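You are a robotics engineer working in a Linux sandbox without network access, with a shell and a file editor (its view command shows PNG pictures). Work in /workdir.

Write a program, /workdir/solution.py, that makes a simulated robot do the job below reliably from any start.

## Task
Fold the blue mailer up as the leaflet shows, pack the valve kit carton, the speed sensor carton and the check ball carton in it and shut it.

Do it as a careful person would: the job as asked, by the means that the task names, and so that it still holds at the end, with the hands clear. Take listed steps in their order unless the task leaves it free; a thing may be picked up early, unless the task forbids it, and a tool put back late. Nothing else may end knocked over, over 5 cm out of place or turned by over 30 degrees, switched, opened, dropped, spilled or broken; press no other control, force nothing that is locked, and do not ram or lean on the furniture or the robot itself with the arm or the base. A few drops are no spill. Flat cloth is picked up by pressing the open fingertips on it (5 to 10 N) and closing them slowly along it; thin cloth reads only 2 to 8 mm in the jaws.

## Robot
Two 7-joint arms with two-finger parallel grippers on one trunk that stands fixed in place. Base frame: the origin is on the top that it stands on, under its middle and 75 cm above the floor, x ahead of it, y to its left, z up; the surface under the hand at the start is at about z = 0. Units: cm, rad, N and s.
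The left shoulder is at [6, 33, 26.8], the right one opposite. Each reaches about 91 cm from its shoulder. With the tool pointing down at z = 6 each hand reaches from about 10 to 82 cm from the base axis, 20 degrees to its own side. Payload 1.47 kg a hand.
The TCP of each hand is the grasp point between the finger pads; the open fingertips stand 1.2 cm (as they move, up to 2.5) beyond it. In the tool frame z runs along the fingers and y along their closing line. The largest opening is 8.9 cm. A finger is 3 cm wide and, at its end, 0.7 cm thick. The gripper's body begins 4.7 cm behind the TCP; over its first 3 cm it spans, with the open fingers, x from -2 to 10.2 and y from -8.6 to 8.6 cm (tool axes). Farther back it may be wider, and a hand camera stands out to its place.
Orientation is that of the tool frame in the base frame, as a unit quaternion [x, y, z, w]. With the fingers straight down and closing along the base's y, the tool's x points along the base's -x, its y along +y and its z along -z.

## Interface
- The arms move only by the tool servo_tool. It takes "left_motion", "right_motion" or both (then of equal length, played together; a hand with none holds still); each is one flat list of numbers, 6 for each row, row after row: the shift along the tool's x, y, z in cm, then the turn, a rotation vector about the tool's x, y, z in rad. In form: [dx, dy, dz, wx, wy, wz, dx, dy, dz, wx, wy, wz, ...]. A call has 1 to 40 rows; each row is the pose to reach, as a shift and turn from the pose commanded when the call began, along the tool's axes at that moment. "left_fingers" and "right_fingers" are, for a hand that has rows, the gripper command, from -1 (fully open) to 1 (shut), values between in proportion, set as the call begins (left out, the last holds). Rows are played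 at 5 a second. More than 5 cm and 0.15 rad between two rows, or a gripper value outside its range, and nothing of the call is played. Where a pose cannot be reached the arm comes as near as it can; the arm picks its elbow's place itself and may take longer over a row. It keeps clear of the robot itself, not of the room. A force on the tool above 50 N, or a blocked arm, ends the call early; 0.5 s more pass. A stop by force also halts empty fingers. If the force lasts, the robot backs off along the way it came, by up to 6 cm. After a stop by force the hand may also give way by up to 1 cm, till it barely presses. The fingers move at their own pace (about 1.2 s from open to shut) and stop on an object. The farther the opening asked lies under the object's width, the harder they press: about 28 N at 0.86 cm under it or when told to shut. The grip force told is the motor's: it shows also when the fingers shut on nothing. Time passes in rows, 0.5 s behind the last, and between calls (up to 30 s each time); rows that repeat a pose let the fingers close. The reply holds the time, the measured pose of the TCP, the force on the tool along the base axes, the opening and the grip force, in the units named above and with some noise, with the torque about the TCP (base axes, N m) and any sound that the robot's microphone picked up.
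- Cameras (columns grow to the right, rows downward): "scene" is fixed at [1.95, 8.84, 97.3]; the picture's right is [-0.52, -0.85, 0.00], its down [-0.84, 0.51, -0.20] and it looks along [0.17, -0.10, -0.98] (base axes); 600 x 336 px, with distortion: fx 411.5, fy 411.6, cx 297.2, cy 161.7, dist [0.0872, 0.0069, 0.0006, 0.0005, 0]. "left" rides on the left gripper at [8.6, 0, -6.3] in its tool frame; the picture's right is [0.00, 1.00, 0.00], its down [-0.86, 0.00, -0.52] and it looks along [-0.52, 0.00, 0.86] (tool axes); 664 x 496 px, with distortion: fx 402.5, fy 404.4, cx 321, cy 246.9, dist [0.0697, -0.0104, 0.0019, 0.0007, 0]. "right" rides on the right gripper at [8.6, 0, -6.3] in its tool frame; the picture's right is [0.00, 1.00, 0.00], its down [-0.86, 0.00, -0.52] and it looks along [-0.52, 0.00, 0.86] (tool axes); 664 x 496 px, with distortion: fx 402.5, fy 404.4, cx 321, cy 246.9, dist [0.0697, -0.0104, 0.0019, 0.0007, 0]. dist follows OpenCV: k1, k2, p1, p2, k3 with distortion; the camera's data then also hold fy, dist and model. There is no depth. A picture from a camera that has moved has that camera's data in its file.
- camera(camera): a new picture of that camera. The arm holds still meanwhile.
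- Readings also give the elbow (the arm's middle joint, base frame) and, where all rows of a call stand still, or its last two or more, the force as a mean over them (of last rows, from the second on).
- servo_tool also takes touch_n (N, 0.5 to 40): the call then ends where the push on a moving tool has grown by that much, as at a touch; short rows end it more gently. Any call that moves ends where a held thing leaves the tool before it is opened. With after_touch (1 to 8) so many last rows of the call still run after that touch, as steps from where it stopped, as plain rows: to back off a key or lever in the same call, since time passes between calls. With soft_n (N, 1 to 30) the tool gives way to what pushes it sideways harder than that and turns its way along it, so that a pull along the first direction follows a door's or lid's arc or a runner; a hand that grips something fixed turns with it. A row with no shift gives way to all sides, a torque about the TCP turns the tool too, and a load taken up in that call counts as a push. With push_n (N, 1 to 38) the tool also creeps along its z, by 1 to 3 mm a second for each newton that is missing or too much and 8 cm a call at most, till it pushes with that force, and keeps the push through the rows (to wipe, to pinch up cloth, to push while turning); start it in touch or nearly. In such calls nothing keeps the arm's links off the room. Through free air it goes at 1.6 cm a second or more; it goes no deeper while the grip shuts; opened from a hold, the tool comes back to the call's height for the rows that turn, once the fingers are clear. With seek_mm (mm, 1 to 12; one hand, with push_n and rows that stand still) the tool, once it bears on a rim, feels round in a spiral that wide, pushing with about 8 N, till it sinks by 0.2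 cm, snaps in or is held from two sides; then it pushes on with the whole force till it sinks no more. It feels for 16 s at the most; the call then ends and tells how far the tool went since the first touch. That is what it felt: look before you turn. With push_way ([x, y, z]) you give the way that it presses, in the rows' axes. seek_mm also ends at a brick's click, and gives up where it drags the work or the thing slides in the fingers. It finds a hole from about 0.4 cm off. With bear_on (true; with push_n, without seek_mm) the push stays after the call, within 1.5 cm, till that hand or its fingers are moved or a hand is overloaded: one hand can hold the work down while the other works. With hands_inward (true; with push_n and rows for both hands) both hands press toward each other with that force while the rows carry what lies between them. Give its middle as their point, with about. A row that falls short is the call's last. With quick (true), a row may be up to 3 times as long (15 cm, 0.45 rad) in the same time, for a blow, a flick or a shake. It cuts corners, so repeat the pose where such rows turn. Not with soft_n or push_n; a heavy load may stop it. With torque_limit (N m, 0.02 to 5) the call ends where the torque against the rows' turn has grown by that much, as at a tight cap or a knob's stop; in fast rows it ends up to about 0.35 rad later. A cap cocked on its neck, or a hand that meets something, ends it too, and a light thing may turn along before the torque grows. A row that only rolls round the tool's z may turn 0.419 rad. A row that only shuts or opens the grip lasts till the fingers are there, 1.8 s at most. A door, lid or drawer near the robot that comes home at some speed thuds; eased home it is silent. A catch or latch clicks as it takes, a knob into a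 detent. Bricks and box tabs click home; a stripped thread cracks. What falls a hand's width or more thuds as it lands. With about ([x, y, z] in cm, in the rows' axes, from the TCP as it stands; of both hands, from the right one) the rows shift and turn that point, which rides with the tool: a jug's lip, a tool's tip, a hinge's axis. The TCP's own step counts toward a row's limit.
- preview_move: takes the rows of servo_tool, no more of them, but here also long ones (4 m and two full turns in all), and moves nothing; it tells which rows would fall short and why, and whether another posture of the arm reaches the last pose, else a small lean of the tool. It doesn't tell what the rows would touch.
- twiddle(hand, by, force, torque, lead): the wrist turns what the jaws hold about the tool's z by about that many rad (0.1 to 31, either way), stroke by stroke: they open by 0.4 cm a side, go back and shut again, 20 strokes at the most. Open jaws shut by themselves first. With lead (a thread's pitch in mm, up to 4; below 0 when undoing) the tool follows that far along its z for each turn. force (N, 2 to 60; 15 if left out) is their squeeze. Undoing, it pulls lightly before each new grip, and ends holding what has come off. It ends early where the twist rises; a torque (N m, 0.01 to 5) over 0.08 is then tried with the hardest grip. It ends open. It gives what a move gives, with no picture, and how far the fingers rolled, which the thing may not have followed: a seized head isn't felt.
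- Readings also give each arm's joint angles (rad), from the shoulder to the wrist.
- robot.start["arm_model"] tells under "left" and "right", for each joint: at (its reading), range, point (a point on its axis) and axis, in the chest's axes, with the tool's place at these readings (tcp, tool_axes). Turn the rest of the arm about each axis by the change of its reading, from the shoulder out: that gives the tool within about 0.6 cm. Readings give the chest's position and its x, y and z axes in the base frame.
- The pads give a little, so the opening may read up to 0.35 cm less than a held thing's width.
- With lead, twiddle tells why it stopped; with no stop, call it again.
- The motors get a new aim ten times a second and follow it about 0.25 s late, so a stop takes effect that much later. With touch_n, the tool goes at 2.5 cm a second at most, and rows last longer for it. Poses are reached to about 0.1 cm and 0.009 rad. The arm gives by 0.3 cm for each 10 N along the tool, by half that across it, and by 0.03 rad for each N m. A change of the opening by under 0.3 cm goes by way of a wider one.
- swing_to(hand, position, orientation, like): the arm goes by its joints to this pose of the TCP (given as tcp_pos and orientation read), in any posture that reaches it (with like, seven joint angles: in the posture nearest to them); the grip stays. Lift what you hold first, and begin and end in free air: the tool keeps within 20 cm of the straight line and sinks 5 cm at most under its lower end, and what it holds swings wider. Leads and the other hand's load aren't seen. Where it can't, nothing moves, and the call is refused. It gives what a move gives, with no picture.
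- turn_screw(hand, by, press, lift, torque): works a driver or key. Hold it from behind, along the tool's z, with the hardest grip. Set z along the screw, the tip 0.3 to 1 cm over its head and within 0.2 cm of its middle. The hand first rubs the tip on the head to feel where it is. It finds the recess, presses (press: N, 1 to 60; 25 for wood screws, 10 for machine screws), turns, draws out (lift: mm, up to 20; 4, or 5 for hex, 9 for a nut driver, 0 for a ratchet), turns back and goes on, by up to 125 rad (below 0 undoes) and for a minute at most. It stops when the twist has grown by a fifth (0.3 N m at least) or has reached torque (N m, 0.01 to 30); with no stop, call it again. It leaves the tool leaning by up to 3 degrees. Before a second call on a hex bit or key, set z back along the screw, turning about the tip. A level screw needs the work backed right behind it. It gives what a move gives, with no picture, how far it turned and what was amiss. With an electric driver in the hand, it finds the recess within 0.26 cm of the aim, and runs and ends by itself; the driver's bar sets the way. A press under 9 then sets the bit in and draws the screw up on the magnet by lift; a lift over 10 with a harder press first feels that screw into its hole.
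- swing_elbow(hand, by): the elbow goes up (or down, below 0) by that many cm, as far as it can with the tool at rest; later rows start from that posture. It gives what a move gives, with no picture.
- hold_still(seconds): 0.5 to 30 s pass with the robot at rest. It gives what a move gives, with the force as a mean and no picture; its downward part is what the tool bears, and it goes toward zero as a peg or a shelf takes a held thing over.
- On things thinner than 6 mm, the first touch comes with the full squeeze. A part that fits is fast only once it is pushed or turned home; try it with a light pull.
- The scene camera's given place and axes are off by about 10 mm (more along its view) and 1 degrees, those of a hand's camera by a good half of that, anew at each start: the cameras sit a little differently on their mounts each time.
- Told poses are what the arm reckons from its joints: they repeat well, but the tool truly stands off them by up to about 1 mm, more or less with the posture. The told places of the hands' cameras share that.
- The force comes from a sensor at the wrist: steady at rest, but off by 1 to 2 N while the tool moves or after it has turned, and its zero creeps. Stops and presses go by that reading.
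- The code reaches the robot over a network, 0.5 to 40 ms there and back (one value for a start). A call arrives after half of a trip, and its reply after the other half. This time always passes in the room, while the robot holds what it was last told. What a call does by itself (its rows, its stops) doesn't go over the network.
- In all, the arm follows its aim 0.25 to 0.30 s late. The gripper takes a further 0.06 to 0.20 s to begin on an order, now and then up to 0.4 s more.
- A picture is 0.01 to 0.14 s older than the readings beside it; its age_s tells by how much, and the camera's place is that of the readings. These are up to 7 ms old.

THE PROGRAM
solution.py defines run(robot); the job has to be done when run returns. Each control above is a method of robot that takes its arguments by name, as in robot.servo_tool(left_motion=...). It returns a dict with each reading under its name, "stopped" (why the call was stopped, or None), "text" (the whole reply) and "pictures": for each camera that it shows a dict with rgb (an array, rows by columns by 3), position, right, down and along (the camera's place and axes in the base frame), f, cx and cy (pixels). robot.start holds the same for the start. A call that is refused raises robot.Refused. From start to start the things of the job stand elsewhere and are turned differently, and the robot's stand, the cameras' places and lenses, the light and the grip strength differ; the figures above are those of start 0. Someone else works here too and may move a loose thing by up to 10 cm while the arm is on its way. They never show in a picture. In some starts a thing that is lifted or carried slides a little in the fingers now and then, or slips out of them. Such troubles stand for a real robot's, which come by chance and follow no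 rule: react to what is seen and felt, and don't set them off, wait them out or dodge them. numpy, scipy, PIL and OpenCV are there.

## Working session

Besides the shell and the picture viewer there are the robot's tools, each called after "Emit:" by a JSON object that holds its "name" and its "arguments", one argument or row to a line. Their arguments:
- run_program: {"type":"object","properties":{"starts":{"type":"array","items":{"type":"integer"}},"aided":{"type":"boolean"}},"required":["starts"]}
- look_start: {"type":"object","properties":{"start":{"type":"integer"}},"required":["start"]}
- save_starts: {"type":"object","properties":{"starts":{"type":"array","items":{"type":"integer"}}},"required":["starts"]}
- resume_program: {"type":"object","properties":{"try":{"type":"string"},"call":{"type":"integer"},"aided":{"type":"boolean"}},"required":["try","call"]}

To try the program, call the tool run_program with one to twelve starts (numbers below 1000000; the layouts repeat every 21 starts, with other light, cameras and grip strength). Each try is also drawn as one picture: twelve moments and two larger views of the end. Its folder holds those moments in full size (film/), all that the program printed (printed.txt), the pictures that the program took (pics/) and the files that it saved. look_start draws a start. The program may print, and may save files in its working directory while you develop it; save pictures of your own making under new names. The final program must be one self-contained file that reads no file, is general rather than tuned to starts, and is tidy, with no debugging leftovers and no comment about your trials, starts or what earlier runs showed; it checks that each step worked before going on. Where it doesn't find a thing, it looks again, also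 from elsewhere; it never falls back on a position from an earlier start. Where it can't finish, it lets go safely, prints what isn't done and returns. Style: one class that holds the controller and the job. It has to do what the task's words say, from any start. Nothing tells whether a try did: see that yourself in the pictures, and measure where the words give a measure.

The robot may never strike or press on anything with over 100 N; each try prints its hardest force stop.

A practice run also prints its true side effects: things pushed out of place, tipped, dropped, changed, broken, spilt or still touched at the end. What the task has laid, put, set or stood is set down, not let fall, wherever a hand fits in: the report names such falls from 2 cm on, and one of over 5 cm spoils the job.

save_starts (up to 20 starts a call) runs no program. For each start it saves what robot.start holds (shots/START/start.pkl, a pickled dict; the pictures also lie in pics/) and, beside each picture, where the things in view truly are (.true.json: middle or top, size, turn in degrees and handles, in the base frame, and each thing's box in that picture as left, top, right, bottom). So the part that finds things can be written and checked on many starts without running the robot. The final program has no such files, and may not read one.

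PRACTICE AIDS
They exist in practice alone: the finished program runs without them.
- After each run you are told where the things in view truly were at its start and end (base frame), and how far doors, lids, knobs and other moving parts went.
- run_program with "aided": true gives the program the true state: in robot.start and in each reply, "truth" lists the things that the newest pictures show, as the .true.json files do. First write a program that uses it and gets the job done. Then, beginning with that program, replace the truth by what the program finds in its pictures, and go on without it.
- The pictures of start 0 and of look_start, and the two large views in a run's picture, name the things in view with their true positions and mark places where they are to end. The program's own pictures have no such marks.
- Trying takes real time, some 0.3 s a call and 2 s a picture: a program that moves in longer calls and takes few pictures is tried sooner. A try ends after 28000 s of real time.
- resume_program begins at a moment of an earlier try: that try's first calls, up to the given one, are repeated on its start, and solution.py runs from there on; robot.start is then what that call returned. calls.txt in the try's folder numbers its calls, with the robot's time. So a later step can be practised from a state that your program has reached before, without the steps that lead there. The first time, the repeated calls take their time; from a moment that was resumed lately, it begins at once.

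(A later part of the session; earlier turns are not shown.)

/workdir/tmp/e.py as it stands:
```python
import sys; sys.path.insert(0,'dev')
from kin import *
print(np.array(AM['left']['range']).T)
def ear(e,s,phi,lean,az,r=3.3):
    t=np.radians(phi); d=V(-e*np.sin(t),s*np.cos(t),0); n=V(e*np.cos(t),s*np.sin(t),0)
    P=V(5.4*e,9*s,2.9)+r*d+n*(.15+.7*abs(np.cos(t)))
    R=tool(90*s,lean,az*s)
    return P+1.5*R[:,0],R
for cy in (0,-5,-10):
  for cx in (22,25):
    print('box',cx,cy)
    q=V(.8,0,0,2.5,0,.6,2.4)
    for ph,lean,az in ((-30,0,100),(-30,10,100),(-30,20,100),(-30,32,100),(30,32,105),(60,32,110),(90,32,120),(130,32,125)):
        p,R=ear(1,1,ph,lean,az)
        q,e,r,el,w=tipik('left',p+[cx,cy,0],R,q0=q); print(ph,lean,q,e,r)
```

```bash
cd /workdir && cat src/d_cartons.py
```

```text
    # ---------------------------------------------------------------- cartons

    @staticmethod
    def corners(carton):
        half = np.array([(1, 1), (1, -1), (-1, -1), (-1, 1)]) * carton['size'][:2] / 2
        return carton['place'] + half @ turn(0, 0, carton['yaw'])[:2, :2].T

    def room(self, points, without):
        """How far these points stay from every loose carton but one."""
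        room = 99.
        for name, carton in self.cartons.items():
            if name != without and name not in self.packed:
                offsets = (points[:, :2] - carton['place']) @ turn(0, 0, carton['yaw'])[:2, :2]
                room = min(room, np.linalg.norm(np.maximum(abs(offsets) - carton['size'][:2] / 2, 0), axis=1).min())
        return room

    @staticmethod
    def grasp_pose(place, camera, lean, width, height=0.):
        """The pose that holds a carton low down by its sides, with the gripper leaning to its camera's side."""
        axes = tool(camera, lean, camera)
        return vec(*place, height + .2 + 1.5 * abs(polar(lean)[1])) - axes @ fingertip(width), axes

    def awkwardness(self, hand, name, place, camera, lean, width):
        """What speaks against a grasp: the arm's reach, the robot's own parts, the leaflet and other cartons."""
        point, axes = self.grasp_pose(place, camera, lean, width)
        wrist = (point - 28 * axes[:, 2])[:2] - SHOULDER[hand]
        cost = 2 * max(0, 23 - np.linalg.norm(wrist)) + .3 * max(0, abs(wrap(camera - bearing(*wrist))) - 150)
        spread = min(width + 2.6, WIDE) / 2
        parts = np.array([(0, spread + .6, 1, 1.6), (0, -spread - .6, 1, 1.6), (0, spread + .8, -5, 3), (0, -spread - .8, -5, 3),
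                          (7.5, 0, -7, 3.3), (0, 0, -14, 5.5), (0, 0, -22, 5.5), (0, 0, -30, 6)])
        centres, radii = point + parts[:, :3] @ axes.T, parts[:, 3]
        for post, radius in (((0, 0), 5.5), ((4, 0), 4), (SHOULDER['left'], 7.5), (SHOULDER['right'], 7.5)):
            cost += 2 * max(0, (radii + radius - np.linalg.norm(centres[:, :2] - post, axis=1)).max())
        cost += .7 * max(0, (centres[:, 0] + radii - LEAFLET - centres[:, 2] / 2).max())
        fingers = np.concatenate([centres[:2] + k * axes[:, 0] for k in (-1.3, 0, 1.3)])
        return cost + 3 * max(0, 1.2 - self.room(fingers, name))

    def packing_grasp(self, name, carton):
        """Cost, hand, camera bearing, lean and width of the best grasp with which a carton can go into the tray."""
        hand = 'left' if carton['place'][1] > 0 else 'right'
        width = carton['size'][1]
        return min((self.awkwardness(hand, name, carton['place'], camera, 8, width), hand, camera, 8, width)
                   for camera in (carton['yaw'], carton['yaw'] + 180))

    def any_grasp(self, name, carton):
        """The same for the best grasp of all."""
        hand = 'left' if carton['place'][1] > 0 else 'right'
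        options = []
        for quarter, lean in itertools.product(range(4), (0, 8, 16, 24, 30, -12, -24)):
            camera, width = carton['yaw'] + 90 * quarter, carton['size'][1 - quarter % 2]
            cost = self.awkwardness(hand, name, carton['place'], camera, lean, width) + abs(lean) / 20 + 1.5 * (quarter % 2)
            options.append((cost, hand, camera, lean, width))
        return min(options)

    def parking_place(self, name, hand, camera, lean, width):
        """Place and camera bearing for setting a held carton down beside the work, handy for packing."""
        held = self.cartons[name]
        card = self.place(self.state, RIM_PANEL, RIM_POINT)[:, :2]
        options = []
        for x, y, bearing_there in itertools.product(np.arange(27, 37, 1.5), np.arange(32, 38.1, 1.5), range(0, 360, 30)):
            there = dict(held, place=vec(x, y * SIDE[hand]), yaw=held['yaw'] + bearing_there - camera)
            corners = self.corners(there)
            if abs(corners[:, 1]).min() < WORK_WIDTH + .3 or corners[:, 0].max() > LEAFLET - 1.5:
                continue
            rim = np.concatenate([corners, (corners + np.roll(corners, 1, 0)) / 2, [there['place']]])
            cost = (self.awkwardness(hand, name, there['place'], bearing_there, lean, width)
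                    + self.packing_grasp(name, there)[0] + 2 * max(0, 3.4 - self.room(rim, name))
                    + 3 * max(0, 4 - cKDTree(card).query(rim)[0].min()) - .04 * x)
            options.append((cost, bearing_there, there))
        return min(options, key=lambda option: option[0])[1:]

    def stand_by(self, hand):
        self.travel(hand, (vec(30, 30 * SIDE[hand], 26), SIDEWAYS[hand]))

    def find_carton(self, name):
        """Look for a carton that is not where it was: first above the hands, then all over the table."""
        for hand in sorted(SIDE, key=lambda hand: self.aim[hand][0][2]):
            point, axes = self.aim[hand]
            self.go(hand, (vec(*point[:2], max(point[2], 28)), axes), step=3)
            if name in self.note_cartons([self.picture(hand)]):
                return
        for x, y, z, camera in SURVEY:
            self.travel_both({hand: (vec(x, y * s, max(z, 28)), tool(camera * s)) for hand, s in SIDE.items()})
            if name in self.note_cartons([self.picture(hand) for hand in SIDE]):
                return
        raise Trouble(f'the {name} carton is not to be found')

    def pick(self, name, choose):
        """Grip a carton on the table with the grasp that choose gives. Returns that grasp, or None."""
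        before = self.cartons[name]
        _, hand, camera, lean, width = choose(name, before)
        if self.aim[OTHER[hand]][0][1] * SIDE[OTHER[hand]] < 26:
            self.stand_by(OTHER[hand])
        opening = min(width + 2.6, WIDE)
        self.travel(hand, self.grasp_pose(before['place'], camera, lean, width, 11), gap=opening)
        if name not in self.note_cartons([self.picture(hand)]):
            point, axes = self.aim[hand]
            self.go(hand, (point + vec(*polar(camera), 1) * 4, axes))
            if name not in self.note_cartons([self.picture(hand)]):
                self.find_carton(name)
                return None
        carton = self.cartons[name]
        twist = wrap(2 * (carton['yaw'] - before['yaw'])) / 2
        if np.linalg.norm(carton['place'] - before['place']) > 1.5 or abs(twist) > 12 or any(carton['size'] != before['size']):
            return None
        camera += twist
        self.go(hand, self.grasp_pose(carton['place'], camera, lean, width, 3.2), step=2.5)
        if not self.go(hand, self.grasp_pose(carton['place'], camera, lean, width, .05), step=.5, touch_n=5):
            self.grip(hand, width - .6, 5)
            if abs(self.gap(hand) - width) < .4:
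                return hand, camera, lean, width
        self.grip(hand, opening)
        self.lift(hand, 10)
        return None

    def transport(self, hand, width, poses):
        """Carry a carton through poses and set it down. Returns whether it stayed in the fingers."""
        lost = self.go(hand, *poses, step=2.5, holding=True) or self.gap(hand) < width - .35
        if not lost:
            self.by(hand, 0, 0, -1.6, step=.3, touch_n=2, holding=True)
            lost = self.gap(hand) < width - .35
        self.grip(hand, min(width + .8, WIDE), 3)
        self.lift(hand, 2.5)
        return not lost

    def park(self, name):
        """Move a carton to the side, clear of the work."""
        for _ in range(8):
            grasp = self.pick(name, self.any_grasp)
            if grasp:
                hand, camera, lean, width = grasp
                bearing_there, there = self.parking_place(name, *grasp)
                raised = self.moved(hand, (0, 0, CARRY_HEIGHT))
                way = self.arc(hand, raised, self.grasp_pose(there['place'], bearing_there, lean, width, CARRY_HEIGHT))
                kept = self.transport(hand, width, [raised, *way, self.grasp_pose(there['place'], bearing_there, lean, width, 1)])
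                self.lift(hand, 9, step=3)
                if kept:
                    self.cartons[name] = there
                    self.note_cartons([self.picture(hand)])
                    return
                self.find_carton(name)
        raise Trouble(f'the {name} carton could not be moved')

    def in_the_way(self):
        """The cartons that lie where the mailer is to be worked on, those farthest forward first."""
        names = [name for name, carton in self.cartons.items() if abs(self.corners(carton)[:, 1]).min() < WORK_WIDTH
                 or abs(carton['place'][1]) < WORK_WIDTH]
        return sorted(names, key=lambda name: -self.cartons[name]['place'][0])

    def pack(self, name, v):
        """Set a carton in the tray with its middle at v. The gripper fits only near the tray's middle,
        so a carton that goes to a side is pushed the rest of the way."""
        for _ in range(8):
            if self.packing_grasp(name, self.cartons[name])[0] > 4:
                self.park(name)
            grasp = self.pick(name, self.packing_grasp)
            if not grasp:
                continue
            hand, _, _, width = grasp
            s, first = SIDE[hand], np.clip(v, -2.5, 2.5)
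            raised = self.moved(hand, (0, 0, CARRY_HEIGHT))
            way = self.arc(hand, raised, self.at((1.5, 22 * s, 3), tool(180), width))
            way += [self.at(point, PACKING, width)
                    for point in ((.4, 15 * s, 2.8), (.4, 13.5 * s, 7.9), (.4, first, 7.9), (.4, first, 1.7))]
            if not self.transport(hand, width, [raised, *way]):
                self.lift(hand, 9)
                self.find_carton(name)
                continue
            self.packed.append(name)
            if first != v:
                way, start = np.sign(v), first - np.sign(v) * (width / 2 + 1.9)
                self.trace(hand, [(.4, start, 3.4)], PACKING, gap=0)
                self.grip(hand, 0, 2)
                self.trace(hand, [(.4, start, .9), (.4, v - way * (width / 2 + 1), .9), (.4, v - way * (width / 2 + 1.5), 1.2)],
                           PACKING, step=.5)
            self.trace(hand, [(.4, first / 2, 11), (-2, first / 2, 13)], PACKING, step=3)
            self.note_cartons([self.picture(hand)])
            self.go(hand, self.at((-2, 14 * s, 14), PACKING), self.at((1.5, 22 * s, 17), tool(180)), step=3)
            return
        raise Trouble(f'the {name} carton could not be packed')
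```

```bash
cd /workdir && cat src/e_fold.py
```

```text
    # ---------------------------------------------------------------- the flat blank

    def survey(self):
        """Find the blank and the cartons, from as many places as it takes."""
        for hand in sorted(SIDE, key=lambda hand: -SIDE[hand] * self.aim[hand][0][1]):
            self.settle_posture(hand)
        views, found = [], False
        for x, y, z, camera in SURVEY * 2:
            self.travel_both({hand: (vec(x, y * s, z), tool(camera * s)) for hand, s in SIDE.items()}, gap=0)
            views += [self.picture(hand) for hand in SIDE]
            if len(views) > 2:
                found = found or self.calibrate(views[-4:])
                if found and self.note_cartons(views) == set(CARTONS):
                    return
        raise Trouble('the mailer or a carton is not to be found')

    def clear_table(self):
        for _ in range(6):
            for name in self.in_the_way()[:1]:
                self.park(name)
        if self.in_the_way():
            raise Trouble('a carton stays in the way')

    def carry_blank(self, x, y):
        """Slide the blank, held by its flap's two edges between the hands, to where its end can be worked on."""
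        def both(v, z):
            return {hand: self.at((24.2, s * v, z), SIDEWAYS[hand]) for hand, s in SIDE.items()}

        def move(v, z, step):
            self.play({hand: self.path(hand, [pose], step) for hand, pose in both(v, z).items()})

        self.travel_both({hand: (point - (4, 0, 0), axes) for hand, (point, axes) in both(13, 17).items()}, gap=0)
        if not self.locate([self.picture(hand) for hand in SIDE], {}):
            raise Trouble('the blank is not to be found')
        move(10.6, 6, 3)
        move(10.6, .6, 2)
        for hand in SIDE:
            self.by(hand, 0, 0, -1.2, step=.08, touch_n=2)
            self.lift(hand, .1)
        self.play({hand: self.path(hand, [self.moved(hand, (0, -1.55 * s, 0))], .3) for hand, s in SIDE.items()})
        grips = {hand: self.local(self.aim[hand][0]) for hand in SIDE}
        paths = {hand: [] for hand in SIDE}
        start = vec(self.state['x'], self.state['y'], self.state['yaw'])
        drawn_back = vec(min(x, start[0]), *start[1:])
        for a, b in ((start, drawn_back), (drawn_back, vec(x, y, 0))):
            for place in np.linspace(a, b, int(np.linalg.norm((b - a) * (1, 1, .5)) + 2))[1:]:
                for hand, frame in zip(SIDE, [turn(0, 0, place[2])] * 2):
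                    paths[hand].append((vec(*place[:2], 0) + frame @ grips[hand], frame @ SIDEWAYS[hand]))
        self.play(paths)
        self.state.update(x=x, y=y, yaw=0.)
        move(10.4, .3, 1)
        move(12, 14, 3)

    def lay_out_blank(self):
        """Bring the blank to its working place and calibrate the cameras on it there."""
        for _ in range(3):
            self.clear_table()
            self.carry_blank(8, 5)
            views = []
            for x, z, camera in ((24, 17, -150), (28, 20, 0), (24, 19, 90)):
                self.travel_both({hand: (vec(x, 5 + 13 * s, z), tool(camera * s)) for hand, s in SIDE.items()})
                views += [self.picture(hand) for hand in SIDE]
            if not self.calibrate(views) and not self.locate(views[-2:], {}):
                self.survey()
            self.note_cartons(views)
            off = vec(self.state['x'] - 8, self.state['y'] - 5, self.state['yaw'])
            if all(abs(off) < (1.2, 2.5, 5)):
                self.clear_table()
                return
        raise Trouble('the blank could not be brought to its working place')

    def take_flap(self):
        """Lift the flap by its edge with the left hand's outer pad, in two goes, and pinch it upright."""
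        axes, length = tool(90, 2.5, 0), 5.6
        for _ in range(4):
            for hand, point in (('right', (15.5, -9, 14)), ('left', (21, 12, 14))):
                self.travel(hand, self.at(point, SIDEWAYS[hand]))
            self.look('left', creases={'flap': (0, 60)})
            raised = self.state['flap'] > 6
            self.hold_down('right', (15.5, -5.5), tool(-90, 12, -90), 8, 26)
            self.go('left', *(self.at((28.4, 4.2, z), axes, WIDE, 1) for z in (8, .9)), gap=WIDE)
            self.by('left', 0, 0, -1.5, step=.15, touch_n=2)
            if raised:
                self.by('left', -.8, 0, 0)
            else:
                self.push('left', 9, (-1, 0, 0), 6)
            (start, turned), frame = self.aim['left'], self.frame()[1]

            def pad(u, z):
                return start + frame @ vec(u, 0, z), turned

            def edge(angle, rest, press):
                (c, s), (c0, s0) = polar(angle), polar(rest)
                return pad((length - press) * c - length * c0, max(0, (length - press) * min(s, .84) - length * s0))

            if not raised:
                for angles in ((2, 4, 7, 10, 13), (16, 20, 24, 28, 32, 36)):
                    self.go('left', *(edge(angle, 0, np.interp(angle, (0, 4, 36), (0, .22, .5))) for angle in angles))
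                self.go('left', pad(-.2, 3.3), pad(1, 3.3), pad(1, 1.5), pad(1, .4), step=3)
            self.go('left', pad(.4, .05), *(edge(angle, 7, .4) for angle in (7, 9, 12, 16, 20, 25, *range(30, 90, 6), 88)))
            self.trace('left', [(17.86, 4.2, 3), (17.86, 4.2, 2.5)], SIDEWAYS['left'], WIDE)
            self.trace('left', [(22.2 - gap / 2, 4.2, 1.3) for gap in (8, 6.5, 5, 3.5, 2, .5, 0)], SIDEWAYS['left'], gap=0)
            held = self.pinch('left')
            self.lift('right', 6)
            if held:
                self.state['flap'] = 89.
                return
            self.grip('left', WIDE)
            self.lift('left', 9)
            self.state['flap'] = 20.
        raise Trouble('the flap could not be lifted')

    def swing_lid(self, angles, base_angles=None):
        """Swing the flap in the left hand about the back wall's crease; with base_angles the base rises too."""
        v = self.local(self.aim['left'][0])[1] if not self.state['back'] else self.flap_grip
        self.flap_grip, poses = v, []
        for angle, base in zip(angles, base_angles or itertools.repeat(0)):
            axes = tool(90, np.interp(angle + base, (70, 115), (0, 15)), 180)
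            u, z = 10.8 * vec(*polar(base)) + 16.85 * vec(*polar(angle + base))
            poses.append(self.at(vec(u - 5.4, v, z + HALF_CARD) - 1.15 * axes[:, 2], axes))
        self.go('left', *poses)
        self.state.update(back=angle - 1, lid=2., flap=88 - angle)

    def break_creases(self):
        """With the flap in hand, bend the back wall's crease, and the front wall's by lifting the base off it."""
        right = SIDEWAYS['right']
        self.slide('left', 16, 4)
        self.look('right', (8, -12, 15), right)
        self.hold_down('right', (3, -20.3), tool(-90, 12, 0), 0, 15)
        self.swing_lid([*range(5, 96, 5), *range(90, 44, -7)])
        self.lift('right', 6)
        self.slide('left', 25, 0)
        self.look('right', (-3, -16, 15), right)
        self.hold_down('right', (-8.4, -6), right, 0, 15)
        for bases in ([*range(5, 61, 5), *range(55, 29, -5)], range(25, -1, -5)):
            self.swing_lid([48 - base / 3 for base in bases], bases)
            if bases[-1]:
                self.lift('right', 8)
        self.state['front'] = 26.
        self.look('right', (-3, -16, 15), right, {'front': (0, 40)})
        if self.state['front'] < 14:
            raise Trouble('the front wall stays flat')
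        self.slide('left', 24.6, 1)
        self.look('right')
        self.hold_down('right', (0, -20.3), right, 8, 26)
        self.swing_lid([*range(55, 134, 6), *range(126, 59, -6)])
        self.grip('left', 4, 3)
        self.lift('left', 7)
        self.state.update(back=56., flap=5., lid=1.)

    # ---------------------------------------------------------------- the tray

    def fold_front_wall(self):
        """Plough the front wall up and far over, so that it springs back to upright."""
        def wall(angle):
            (c, s), radius = polar(angle), np.interp(angle, (60, 100), (6.4, 5.8))
            height = min(radius * s - HALF_CARD * c, 6.4 * s - np.interp(angle, (80, 110), (1.2, 0)))
            return -6.9 - radius * c - HALF_CARD * s, -5, HALF_CARD + height

        axes = tool(0)
        self.trace('left', [(4, 10, 26), (-2, 15, 19)], SIDEWAYS['left'], step=3, gap=0)
        self.look('left', creases={'front': (10, 50), 'back': (40, 70)})
        for _ in range(3):
            self.go('left', self.at((-10, 3, 21), tool(45)), self.at((-12, -5, 16), axes), step=3)
            self.trace('left', [(-13.7, -5, 8), (-13.7, -5, 1.5)], axes, step=3)
            self.trace('left', map(wall, range(25, 138, 7)), axes)
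            self.trace('left', map(wall, np.arange(138, 175, 1.2)), axes, touch_n=33)
            self.by('left', -.6, 0, 1.6)
            self.trace('left', [*map(wall, range(130, 79, -10)), (-9, -5, 12)], axes)
            self.state.update({'front': 89., 'left front ear': -32., 'right front ear': -32.})
            self.go('left', self.at((-7, 4, 19), tool(45)), step=3)
            self.look('left', (-2, 15, 19), SIDEWAYS['left'], {'front': (30, 100), 'left front ear': (-50, 0)})
            if self.state['front'] > 74:
                return
        raise Trouble('the front wall does not stay up')

    def fold_back_wall(self):
        """Push lid and back wall far over, so that the wall springs back to upright."""
        def wall(angle, radius, lean):
            c, s = polar(angle)
            return self.at((6.1 + radius * c + HALF_CARD * s, -5, HALF_CARD + radius * s - HALF_CARD * c), tool(90, lean, 0))

        for _ in range(3):
            self.trace('left', [(3, 10, 25), (20.3, -5, 25), (20.3, -5, 16.5)], tool(90, 5, 0), step=3)
            self.go('left', *itertools.starmap(wall, (
                (54, 20.5, 10), (68, 19, 15), (85, 18, 15), (100, 17, 15), (115, 16, 10),
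                (130, 15, 5), (130, 10, 5), (130, 5.8, 5), (137, 5.8, 0))))
            self.go('left', *(wall(angle, 5.8, 0) for angle in np.arange(138, 175, 1.2)), touch_n=33)
            self.by('left', .6, 0, 1.6)
            self.go('left', *itertools.starmap(wall, ((132, 5.8, 5), (130, 15, 10), (115, 16, 15), (100, 17, 15), (80, 18, 15))),
                    self.at((10, 1, 26), tool(90, 10, 0)), self.at((2, 14, 26), SIDEWAYS['left']))
            self.state.update({'back': 83., 'front': 85., 'left back ear': -13., 'right back ear': -13.})
            self.look('left', (-1, 17, 19), SIDEWAYS['left'], {'back': (50, 100), 'left back ear': (-40, 0)})
            if self.state['back'] > 72:
                self.lift('right', 11)
                return
        raise Trouble('the back wall does not stay up')

    def take_front_wall(self, hand):
        """Pinch the front wall near the hand's own end, to hold and move the mailer by."""
        s = SIDE[hand]
        for _ in range(3):
            self.look(hand, (-3, 13 * s, 15), SIDEWAYS[hand])
            self.trace(hand, [(-5.7, 6.3 * s, 11), (-5.7, 6.3 * s, 7.5)], SIDEWAYS[hand], gap=4.5, step=3)
            if not self.trace(hand, [(-5.45, 6.3 * s, 2.5)], SIDEWAYS[hand], step=.5, touch_n=6) and self.pinch(hand):
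                self.state['front'] = 90.
                return
            self.let_go(hand)
        raise Trouble('the front wall could not be gripped')

    def let_go(self, hand, outwards=0.):
        self.grip(hand, 3, 3)
        self.by(hand, -outwards, 0, 9)

    def fold_ear(self, hand, end, far):
        """Sweep an ear inwards with the shut fingers, to the angle far. end is 1 at the back, -1 at the front."""
        s = SIDE[hand]
        axes, height = (tool(90 * s, 34, 108 * s), 2.6) if end > 0 else (SIDEWAYS[hand], 3.2)

        def corner(u, v, z, axes=axes):
            return self.at(vec(u * end, v * s, z) + 1.5 * axes[:, 0], axes)

        def ear(angle):
            (c, n), radius = polar(angle), np.interp(angle, (0, 60, 110), (3.2, 3.6, 4.2))
            return corner(5.4 - radius * n + HALF_CARD * c + .7 * np.clip(2 * c, -1, 1), 9 + radius * c + HALF_CARD * n, height)

        if end > 0:
            way_in = [corner(8, 19, 10, SIDEWAYS[hand]), corner(10.5, 16, 5, tool(90 * s, 17, 85 * s)),
                      corner(10.5, 14, 3, tool(90 * s, 34, 95 * s))]
            way_out = [corner(1.5, 15, 5, tool(90 * s, 30, 85 * s)), corner(0, 18, 7, tool(90 * s, 15, 70 * s))]
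        else:
            way_in, way_out = [corner(10.5, 11.6, 9)], [corner(1.5, 17, 9)]
        self.go(hand, *way_in, corner(10.5, 11.6, height), gap=0, step=3)
        self.go(hand, *map(ear, (*range(0, far, 10), far)), step=1)
        self.go(hand, ear(110), ear(90), corner(1.5, 13, 3.5), *way_out)

    def fold_ears(self, hand):
        """Fold the two ears on the hand's side while the other hand holds the front wall."""
        s, holder = SIDE[hand], OTHER[hand]
        self.trace(hand, [(-2, 20 * s, 15)], SIDEWAYS[hand], step=3, gap=0)
        self.take_front_wall(holder)
        self.slide(holder, 25, -5 * s)
        self.look(hand, (-1, 17 * s, 14), SIDEWAYS[hand])
        for end, name, far in ((1, hand + ' back ear', 156), (-1, hand + ' front ear', 152)):
            for more in (0, 4, 8):
                self.fold_ear(hand, end, far + more)
                self.state[name] = 76.
                self.look(hand, (-1, 15 * s, 14), SIDEWAYS[hand], {name: (20, 100)})
                if self.state[name] > 68:
                    break
            else:
                raise Trouble(f'the {name} does not stay folded')

    def raise_side(self, hand):
        """Roll the mailer, which the other hand grips, over the hand's side wall, so that this stands off the table."""
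        s, holder = SIDE[hand], OTHER[hand]
        self.trace(hand, [(0, 19 * s, 18)], self.frame()[1].T @ self.aim[hand][1], step=3)
        self.travel(hand, (vec(26, 47 * s, 34), SIDEWAYS[hand]))
        self.slide(holder, 29, -5 * s)
        self.pivot(holder, (0, 9.3 * s, 0), (-s, 0, 0), [*range(4, 65, 4), *range(60, -1, -4)])
        self.state[hand + ' outer'] = 23.

    def side_pose(self, hand, out, z, gap):
        """The pose with the pad of the finger nearer to the middle at this distance out from it."""
        return self.at((0, SIDE[hand] * (out + gap / 2), z), FORWARD, gap)

    def look_at_side(self, hand, creases):
        self.travel(hand, self.at((-1, 19 * SIDE[hand], 17), FORWARD))
        self.look(hand, creases={hand + ' outer': (0, 45), **creases})
        if self.state[hand + ' outer'] < 9:
            raise Trouble(f'the {hand} side wall stays flat')

    def plough_side(self, hand):
        """Raise the whole side panel to upright with the back of the inner finger."""
        def panel(angle):
            c, s = polar(angle)
            height = 13 * s - np.interp(angle, (30, 70), (1.5, 1.2))
            return self.side_pose(hand, 10 + 13 * c + HALF_CARD * s, max(.6, height), 5.8)

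        rest = self.state[hand + ' outer']
        out, z = 13 * vec(*polar(rest)) + (10, -1.3)
        z = max(z, .6)
        self.go(hand, self.side_pose(hand, out + 1.5, z + 6, 5.8), self.side_pose(hand, out + 1.5, z, 5.8), gap=5.8)
        self.go(hand, self.side_pose(hand, out + .2, z, 5.8), *map(panel, np.arange(rest + 3, 90, 5)), panel(90), step=1)
        self.state.update({hand + ' outer': 88., hand + ' strip': 6., hand + ' inner': 6.})

    def tuck_side(self, hand):
        """Fold the inner wall over the ears and down, squeeze it home and press its tabs into their slots."""
        def at(out, z, gap=5.8):
            return self.side_pose(hand, out, z, gap)

        def over(angle):
            (c, s), (c2, s2) = polar(angle), polar(angle / 2)
            return at(10 - .68 * s2 - 4.6 * s + HALF_CARD * c, 6.5 + .68 * c2 + 4.6 * c + HALF_CARD * s)

        self.go(hand, *map(over, range(10, 91, 10)))
        self.go(hand, at(4.6, 6), at(4.4, 5.3), at(4.3, 4.5), step=.5)
        self.go(hand, at(5.05, 4.5, 4.3), gap=4.3)
        self.grip(hand, 4.3, 2)
        self.go(hand, at(5.2, 2.6, 4.3), at(6, 1.5, 4.3), at(6.85, 1.2, 4.3), step=.5)
        self.heard = ''
        self.go(hand, at(8.5, 1.2, 1), gap=0)
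        self.pinch(hand)
        self.grip(hand, 3)
        self.go(hand, at(7.5, 8, 3))
        self.grip(hand, 0, 3)
        self.go(hand, at(8.9, 7.2, 0))
        self.by(hand, 0, 0, -1.5, step=.2, touch_n=10)
        self.by(hand, 0, 0, 2)
        self.state.update({hand + ' outer': 90., hand + ' strip': 82., hand + ' inner': 98.,
                           hand + ' front ear': 90., hand + ' back ear': 90.})
        if 'click' not in self.heard:
            raise Trouble(f'the tabs of the {hand} side wall did not click home')

    def fold_first_side(self):
        """The right side. Its inner wall only fits between front and back wall if both stand just short of upright."""
        self.raise_side('right')
        self.grip('left', 2.5, 3)
        self.pinch('left')
        self.look_at_side('right', {'back': (60, 92)})
        front = np.clip(self.state['back'] + 2, 70, 88)
        self.pivot('left', (-5.4, 0, HALF_CARD), (0, -1, 0), np.linspace(0, 90 - front, 6)[1:])
        self.let_go('left', 1.5)
        self.state['front'] = front
        self.trace('left', [(-1, 16, 17)], SIDEWAYS['left'], step=3)
        self.travel('left', self.at((0, 16, 17), FORWARD))
        self.look('left', (-2, 9, 14), FORWARD, {'front': (60, 92), 'back': (60, 92)})
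        lean = 86 - (self.state['front'] + self.state['back']) / 2
        self.trace('left', [(.4, 9, 9), (.4, 9, 1.9)], FORWARD, gap=5)
        if not self.pinch('left', high=.8):
            raise Trouble('the left ears could not be gripped')
        self.look('right')
        self.plough_side('right')
        # Pressed down, the two ears in the left hand pull their walls upright.
        self.by('left', 0, 0, -np.clip(.25 + lean / 10.6, 0, 1.6), step=.15)
        self.state.update(front=87., back=85.)
        self.tuck_side('right')

    def fold_second_side(self):
        """The left side, with the right hand holding the finished wall."""
        self.go('right', self.side_pose('right', 7, 9, 4), gap=4)
        self.go('right', self.side_pose('right', 7, 3, 4))
        if not self.pinch('right', .7, 1.25):
            raise Trouble('the right side wall could not be gripped')
        self.let_go('left')
        self.state.update({'left front ear': 78., 'left back ear': 74.})
        self.raise_side('left')
        self.look_at_side('left', {})
        self.plough_side('left')
        self.tuck_side('left')
        self.go('left', self.at((0, 12, 13), FORWARD), self.at((1, 24, 18), tool(180)), step=3)
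        self.slide('right', 25, 0)
        self.let_go('right')
        self.look('right', (-2, -2, 14), PACKING)
        self.go('right', self.at((-2, -14, 14), PACKING), self.at((1.5, -22, 17), tool(180)), step=3)

    # ---------------------------------------------------------------- the lid

    def on_lid(self, u):
        """Where the lid's middle line is now, as u and z, at this u of the flat blank."""
        return self.local(self.place(self.state, [list(PANELS).index('lid')], vec(u, 0, 0)[None])[0])[::2]

    def fold_wing(self, hand):
        """Fold a wing over from the side and squeeze it flat on the lid. The hand keeps hold."""
        s = SIDE[hand]
        axes = tool(90 * s, 60, 90 * s)

        def at(u, v, gap=6.):
            return self.at((self.on_lid(18.3)[0] + u + gap / 2, s * (v + .75), 12), axes, gap)

        def wing(angle):
            c, n = polar(angle)
            return at(HALF_CARD * c - 3.2 * n + .35 + .35 * np.clip(4 * c, -1, 1), 8.2 + 3.2 * c + HALF_CARD * n)

        for _ in range(3):
            self.look(hand, (1, 19 * s, 19), SIDEWAYS[hand], {hand + ' wing': (0, 60)})
            self.go(hand, self.at((6, 22 * s, 16), SIDEWAYS[hand]), at(1.4, 16), at(1.4, 11.4), gap=6)
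            self.go(hand, *map(wing, range(0, 91, 10)))
            self.go(hand, *map(wing, (100, 110, 120)), at(-2.8, 5), step=.5)
            self.play({hand: [at(-.45, 4.8, .6)] * 6}, {hand: 0})
            if .5 < self.gap(hand) < 1.1:
                self.state[hand + ' wing'] = 172.
                return
            self.leave_wing(hand)
            self.state[hand + ' wing'] = 40.
        raise Trouble(f'the {hand} wing could not be folded')

    def leave_wing(self, hand):
        s = SIDE[hand]
        self.grip(hand, 6)
        self.go(hand, self.moved(hand, (-.5, 3 * s, 0)), self.moved(hand, (-1.5, 11 * s, 0)),
                self.at((0, 21 * s, 17), SIDEWAYS[hand]))
        self.state[hand + ' wing'] = 91.

    def fold_wings_and_flap(self):
        self.travel_both({hand: self.at((0, 20 * s, 18), SIDEWAYS[hand]) for hand, s in SIDE.items()})
        for hand in SIDE:
            self.take_front_wall(OTHER[hand])
            self.fold_wing(hand)
            self.let_go(OTHER[hand])
            if hand == 'left':
                self.trace('right', [(-3, -17, 14)], SIDEWAYS['right'], step=3)
                self.leave_wing(hand)
        crease = self.on_lid(17.3)[0] - .15

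        def flap(angle):
            c, s = polar(angle)
            return crease + 2.65 - 3.8 * s + HALF_CARD * c + .35 * np.clip(4 * c, -1, 1), 0, 16.9 + 3.8 * c + HALF_CARD * s

        self.trace('left', [(-4, 8, 25), (10.5, 0, 25), (10.5, 0, 20.8)], SIDEWAYS['left'], 4.6, gap=4.6, step=3)
        self.trace('left', map(flap, np.linspace(0, 105, 13)), SIDEWAYS['left'], 4.6)
        self.leave_wing('right')
        self.state.update(flap=100., lid=8.)
        self.look('right', (0, -22, 19), SIDEWAYS['right'], {'lid': (0, 20)})
        self.trace('right', [(3, -28, 20)], SIDEWAYS['right'], step=3)

    def shut_lid(self):
        """Bring the lid down with one finger on it and one on the flap, which so stays bent to go inside the front wall."""
        def lid(angle, lean, gap, flap=None, behind=5.1):
            if flap:
                c, s = polar(angle - lean)
                behind = gap * s + (gap * c - .3) * np.tan(np.radians(flap - 90)) - HALF_CARD
            (c, s), radius = polar(angle), 10.46 - behind
            crease = np.interp(angle, (0, 20), (5.9, 5.35))
            return self.at((crease - radius * s + HALF_CARD * c, 0, 6.45 + radius * c + HALF_CARD * s), tool(90, lean, 180), gap, 1)

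        self.go('left', *(lid(angle, 0, 4.6, 106) for angle in range(5, 36, 5)), step=1)
        self.go('left', *(lid(angle, max(0, angle - 45), 5.7, 110) for angle in (35, 35, 40, 45, 50, 54, 57, 60, 63)), gap=5.7)
        self.go('left', *(lid(angle, lean, 5.7) for angle, lean in ((67, 13), (72, 7), (80, 0), (86, -8))), step=.5)
        self.by('left', 0, 0, -1.5, step=.2, touch_n=8)
        self.by('left', 0, 0, 8, step=1)
        self.state.update(lid=90., flap=89., back=90.)
        self.look('left', (-3, 9, 18), SIDEWAYS['left'], {'lid': (50, 92)})
        if self.state['lid'] + self.state['back'] < 174:
            raise Trouble('the lid does not stay shut')

    # ---------------------------------------------------------------- the job

    def steps(self):
        return [
            ('find the things', self.survey),
            ('lay the blank out', self.lay_out_blank),
            ('lift the flap', self.take_flap),
            ('break the creases', self.break_creases),
            ('fold the front wall', self.fold_front_wall),
            ('fold the back wall', self.fold_back_wall),
            ('fold the left ears', lambda: (self.fold_ears('left'), self.let_go('right'))),
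            ('fold the right ears', lambda: self.fold_ears('right')),
            ('fold the right side wall', self.fold_first_side),
            ('fold the left side wall', self.fold_second_side),
            ('pack the valve kit carton', lambda: self.pack('valve kit', 5.15)),
            ('pack the speed sensor carton', lambda: self.pack('speed sensor', -5.05)),
            ('pack the check ball carton', lambda: self.pack('check ball', .1)),
            ('fold the wings and the flap', self.fold_wings_and_flap),
            ('shut the lid', self.shut_lid)]

    def withdraw(self):
        """Let go of everything and take the hands clear."""
        for hand in SIDE:
            try:
                self.aim[hand] = self.pose(hand)
                self.grip(hand, max(3., min(self.gap(hand) + 1, WIDE)))
                self.lift(hand, max(0, 28 - self.aim[hand][0][2]))
            except (Trouble, self.robot.Refused) as trouble:
                print(f'The {hand} hand could not be taken clear: {trouble}')

    def run(self):
        steps = self.steps()
        for k, (name, step) in enumerate(steps):
            try:
                step()
            except (Trouble, self.robot.Refused) as trouble:
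                print(f'Stopped: {trouble}. Not done: {", ".join(name for name, _ in steps[k:])}.')
                break
        self.withdraw()


def run(robot):
    MailerJob(robot).run()
```

```bash
cd /workdir && cat dev/wrap.py dev/full.py dev/b dev/s dev/g dev/e.py; ls dev tmp runs | head -150
```

```text
# ---- dev wrapper
import json as _json, sys as _sys, time as _time, traceback as _tb
np.set_printoptions(precision=2, suppress=True, linewidth=220)
_log = open('log.txt', 'w')
def log(*a): print(*a, file=_log, flush=True)
def _short(n):
    n = n.replace('blue mailer ', '').replace('tuck ', '').replace('lid wing', 'wing').replace('wall top', 'strip').replace(' wall', '').replace(' carton', '')
    return n
class Spy:
    def __init__(s, robot): s.r = robot; s.start = robot.start; s.Refused = robot.Refused; s.n = 0; s.T = {}; s.job = None; s.fresh = []
    def __getattr__(s, name):
        f = getattr(s.r, name)
        def call(**kw):
            s.n += 1
            r = f(**kw)
            t = r.get('truth')
            if name == 'camera':
                s.fresh = []
                if t:
                    t = t['things'] if isinstance(t, dict) else t
                    for x in t: s.T[_short(x['name'])] = x; s.fresh.append(_short(x['name']))
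                _json.dump({'truth': t, 'state': {k: float(v) for k, v in s.job.state.items()}}, open('t%03d.json' % s.n, 'w'))
            elif name in ('servo_tool', 'swing_to'):
                fr = _sys._getframe(1); names = []
                while fr:
                    if fr.f_code.co_name not in ('play', 'go', 'by', 'run', '<module>') and 'self' in fr.f_locals and isinstance(fr.f_locals['self'], MailerJob): names.append('%s:%d' % (fr.f_code.co_name, fr.f_lineno))
                    fr = fr.f_back
                o, M = s.job.frame()
                for h in SIDE:
                    if h + '_motion' not in kw and kw.get('hand') != h: continue
                    p = vec(*r[h + '_tcp_pos']); R = Rotation.from_quat(r[h + '_orientation']).as_matrix(); g = r[h + '_finger_gap']
                    err = ''
                    if h + '_motion' in kw:
                        a, A = s.job.aim[h]; m = kw[h + '_motion'][-6:]; e = np.linalg.norm(a + A @ m[:3] - p)
                        er = np.degrees(np.linalg.norm(Rotation.from_matrix(R.T @ A @ Rotation.from_rotvec(m[3:]).as_matrix()).as_rotvec()))
                        if (e > .35 or er > 2) and not r['stopped'] and 'push_n' not in kw: err = 'ERR %.1f/%.0f J%s' % (e, er, vec(*r[h + '_joint angles']))
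                    extra = [l[:160] for l in r['text'].split('\n') if not l.startswith(('stop', 't:', 'left_', 'right_', 'chest', 'left joints', 'right joints', 'truth'))]
                    log(' ', s.n, '<'.join(names[:2]), h[0], np.round(M.T @ (p + R @ fingertip(g) - o), 2), 'F', np.round(M.T @ vec(*r[h + '_ft_force']), 0), 'g', g, err,
                        ('J%s' % np.round(vec(*r[h + '_joint angles']), 1)) if names and names[0].startswith(('travel', 'settle')) else '',
                        (r['stopped'] or '').replace('the force on the tool changed by as much as', 'TOUCH')[:110], *extra)
            return r
        return call
_PIV = {'flap': (22.16, 0), 'lid': (11.7, 0), 'back': (5.4, 0), 'front': (-5.4, 0)}
for _h, _s in SIDE.items():
    _PIV.update({_h + ' outer': (0, 9.3 * _s), _h + ' inner': (0, 16.32 * _s), _h + ' strip': (0, 15.64 * _s), _h + ' wing': (16.78, 8.2 * _s), _h + ' back ear': (8.62, 9 * _s), _h + ' front ear': (-8.62, 9 * _s)})
def _ab(n): return n.replace('left ', 'L').replace('right ', 'R').replace('front ear', 'fe').replace('back ear', 'be')
class Dev(MailerJob):
    scene = False
    def __init__(s, robot):
        spy = Spy(robot); spy.job = s; MailerJob.__init__(s, spy); s.fresh = set()
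    def picture(s, hand):
        v = MailerJob.picture(s, hand); s.fresh |= set(s.robot.fresh); return v
    peek = ('fold_wing', 'fold_wings_and_flap', 'shut_lid')
    def play(s, *a, **k):
        r = MailerJob.play(s, *a, **k); fr = _sys._getframe(1)
        while fr.f_code.co_name in ('play', 'go', 'by', 'trace', 'grip', 'pinch', 'lift', 'push'): fr = fr.f_back
        if fr.f_code.co_name in s.peek and s.robot.T:
            s.robot.camera(camera='scene'); T = s.robot.T
            b = T.get('blue mailer') if 'blue mailer' in s.robot.fresh else None
            log('      ~', b and (b['centre'], b['yaw']), ', '.join('%s %.0f' % (_ab(n), T[n]['now']) for n in s.robot.fresh if n in ('lid', 'flap', 'back', 'front', 'left wing', 'right wing')))
        return r
    def report(s, tag, views, ok):
        T = s.robot.T; st = s.state; e = []; a = []
        if s.scene and T: s.robot.r.camera  # noqa
        for n in list(PANELS)[1:]:
            t = T.get(n) if n in s.fresh else None
            if t and n in ('front', 'back') or t and n.endswith('outer') or t and not st['back']:
                e.append(s.local(s.place(st, [list(PANELS).index(n)], vec(*_PIV[n], 0)[None])[0]) - s.local(vec(*t['pivot'])))
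            if st[n] or (t and abs(t['now']) > 3): a.append('%s %.0f%s%s' % (_ab(n), st[n], '/%.0f' % t['now'] if t else '', '' if s.seen.get(n, 0) > 3 else '?'))
        log('*', s.robot.n, tag, 'OK' if ok else 'FAILED', s.agreement(views, st), vec(st['x'], st['y'], st['yaw']), 'err', np.mean(e, 0)[:2] if e else '', ', '.join(a)); s.fresh = set()
    def locate(s, views, creases):
        ok = MailerJob.locate(s, views, creases); s.report('locate', views, ok); return ok
    def calibrate(s, views):
        ok = MailerJob.calibrate(s, views); s.report('calibrate %s' % vec(*(s.state[n] for h in SIDE for n in MOUNT[h])), views, ok); return ok
    def note_cartons(s, views):
        r = MailerJob.note_cartons(s, views); T = s.robot.T
        log('*', s.robot.n, 'cartons', *['%s %s %.0f m%.2f%s %s' % (n[:5], c['place'], c['yaw'], c['misfit'], ' SIDE' * int(c['size'][2] > 2), 'e%.1f z%.1f' % (np.linalg.norm(c['place'] - T[n]['centre'][:2]), T[n]['centre'][2]) if n in T else '') for n, c in s.cartons.items() if n in r]); return r
    def steps(s):
        def wrapped(k, name, f):
            def g():
                log('=====', k, name, 'call', s.robot.n, 't', s.last['t'], _time.strftime('%T'))
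                pickle.dump({k: getattr(s, k) for k in ('state', 'cartons', 'packed', 'seen', 'aim')} | {'n': s.robot.n + s.n0}, open('step%02d.pkl' % k, 'wb'))
                try: f()
                except BaseException as e: log('!!!!!', repr(e), _tb.format_exc() if not isinstance(e, Trouble) else ''); raise
            return name, g
        return [wrapped(k, *x) for k, x in enumerate(MailerJob.steps(s))][s.first:s.stop]
    first, stop, n0 = 0, None, 0
import pickle
def run(robot):
    j = Dev(robot); j.run(); log('end', j.last['t'], _time.strftime('%T'))
#!/bin/bash
# dev/b            -> final solution.py ; dev/b dev [file] -> with logging wrapper and run() from file/stdin
cd /workdir
if [ -z "$1" ]; then cat src/*.py > solution.py; else cat src/*.py dev/wrap.py > solution.py; if [ -n "$2" ]; then cat $2 >> solution.py; else cat >> solution.py; fi; fi
python3 -m py_compile solution.py
#!/bin/bash
# dev/s [run]: one-glance summary of each try of a run
cd /workdir; n=${1:-$(ls runs | tail -1 | cut -d_ -f1)}
for d in runs/${n}_*; do echo "## $d $(grep '^=====' $d/log.txt | tail -1 | cut -c6-60) | $(tail -1 $d/log.txt | cut -c1-30)"; grep -h "^!!!!!\|FAILED\|passed its limit\|blocked\|thud\|SIDE" $d/log.txt | cut -c1-${2:-170} | head -${3:-6}; done
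#!/bin/bash
# dev/g run start from to [width]: log lines of calls from..to
awk -v a=$3 -v b=$4 '{n=($1=="*")?$2:$1; if (n ~ /^[0-9]+$/) cur=n+0; if (cur>=a && cur<=b) print}' /workdir/runs/$1_start$2/log.txt | sed -E 's/<[^ ]*//; s/stopped in row ([0-9]+) \((left|right) hand\): /STOP\1 /; s/ was asked; the commanded pose now lies on the row.s line, as far along as//; s/; the commanded pose is now the measured one//; s/\. +/ /g; s/\.\]/]/; s/ +/ /g' | cut -c1-${5:-150}
"""edit helper: from e import R; R('file', old, new)"""
import glob
def R(f, old, new, count=1):
    p = glob.glob('/workdir/src/%s*.py' % f)[0] if len(f) == 1 else '/workdir/' + f
    s = open(p).read(); assert s.count(old) == count, (f, s.count(old), old[:70]); open(p, 'w').write(s.replace(old, new))
dev:
b
e.py
full.py
g
kin.py
l
lib0.py
m.py
off.py
rect.py
s
top.py
wrap.py
x

runs:
002_start1
004_start0
005_start0
006_start0
007_start0
008_start0
009_start0
010_start0
011_start0
012_start0
013_start0
014_start0
015_start0
016_start0
017_start0
018_start0
019_start0
020_start0
021_start0
022_start0
023_start0
024_start0
025_start0
026_start0
027_start0
028_start0
029_start0
030_start0
031_start0
032_start0
033_start0
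034_start0
035_start0
036_start0
037_start0
038_start0
039_start0
040_start0
041_start0
042_start0
043_start0
044_start0
045_start0
046_start0
047_start0
048_start0
049_start0
050_start0
051_start0
052_start0
053_start0
054_start0
055_start0
056_start0
057_start0
058_start0
059_start0
060_start0
061_start0
062_start0
063_start0
064_start0
065_start0
066_start0
067_start21
067_start23
067_start24
067_start31
067_start33
067_start36
068_start21
069_start21
070_start43
070_start44
070_start45
070_start46
070_start47
070_start48
070_start49
070_start50
070_start51
070_start52

tmp:
a.png
b.png
e.py
edges.npy
leaf.py
m.png
m2.png
r.py
s17.py
sc0.png
sc12.png
sc18.png
sc6.png
t1.py
t2.py
t3.py
t4.py
```

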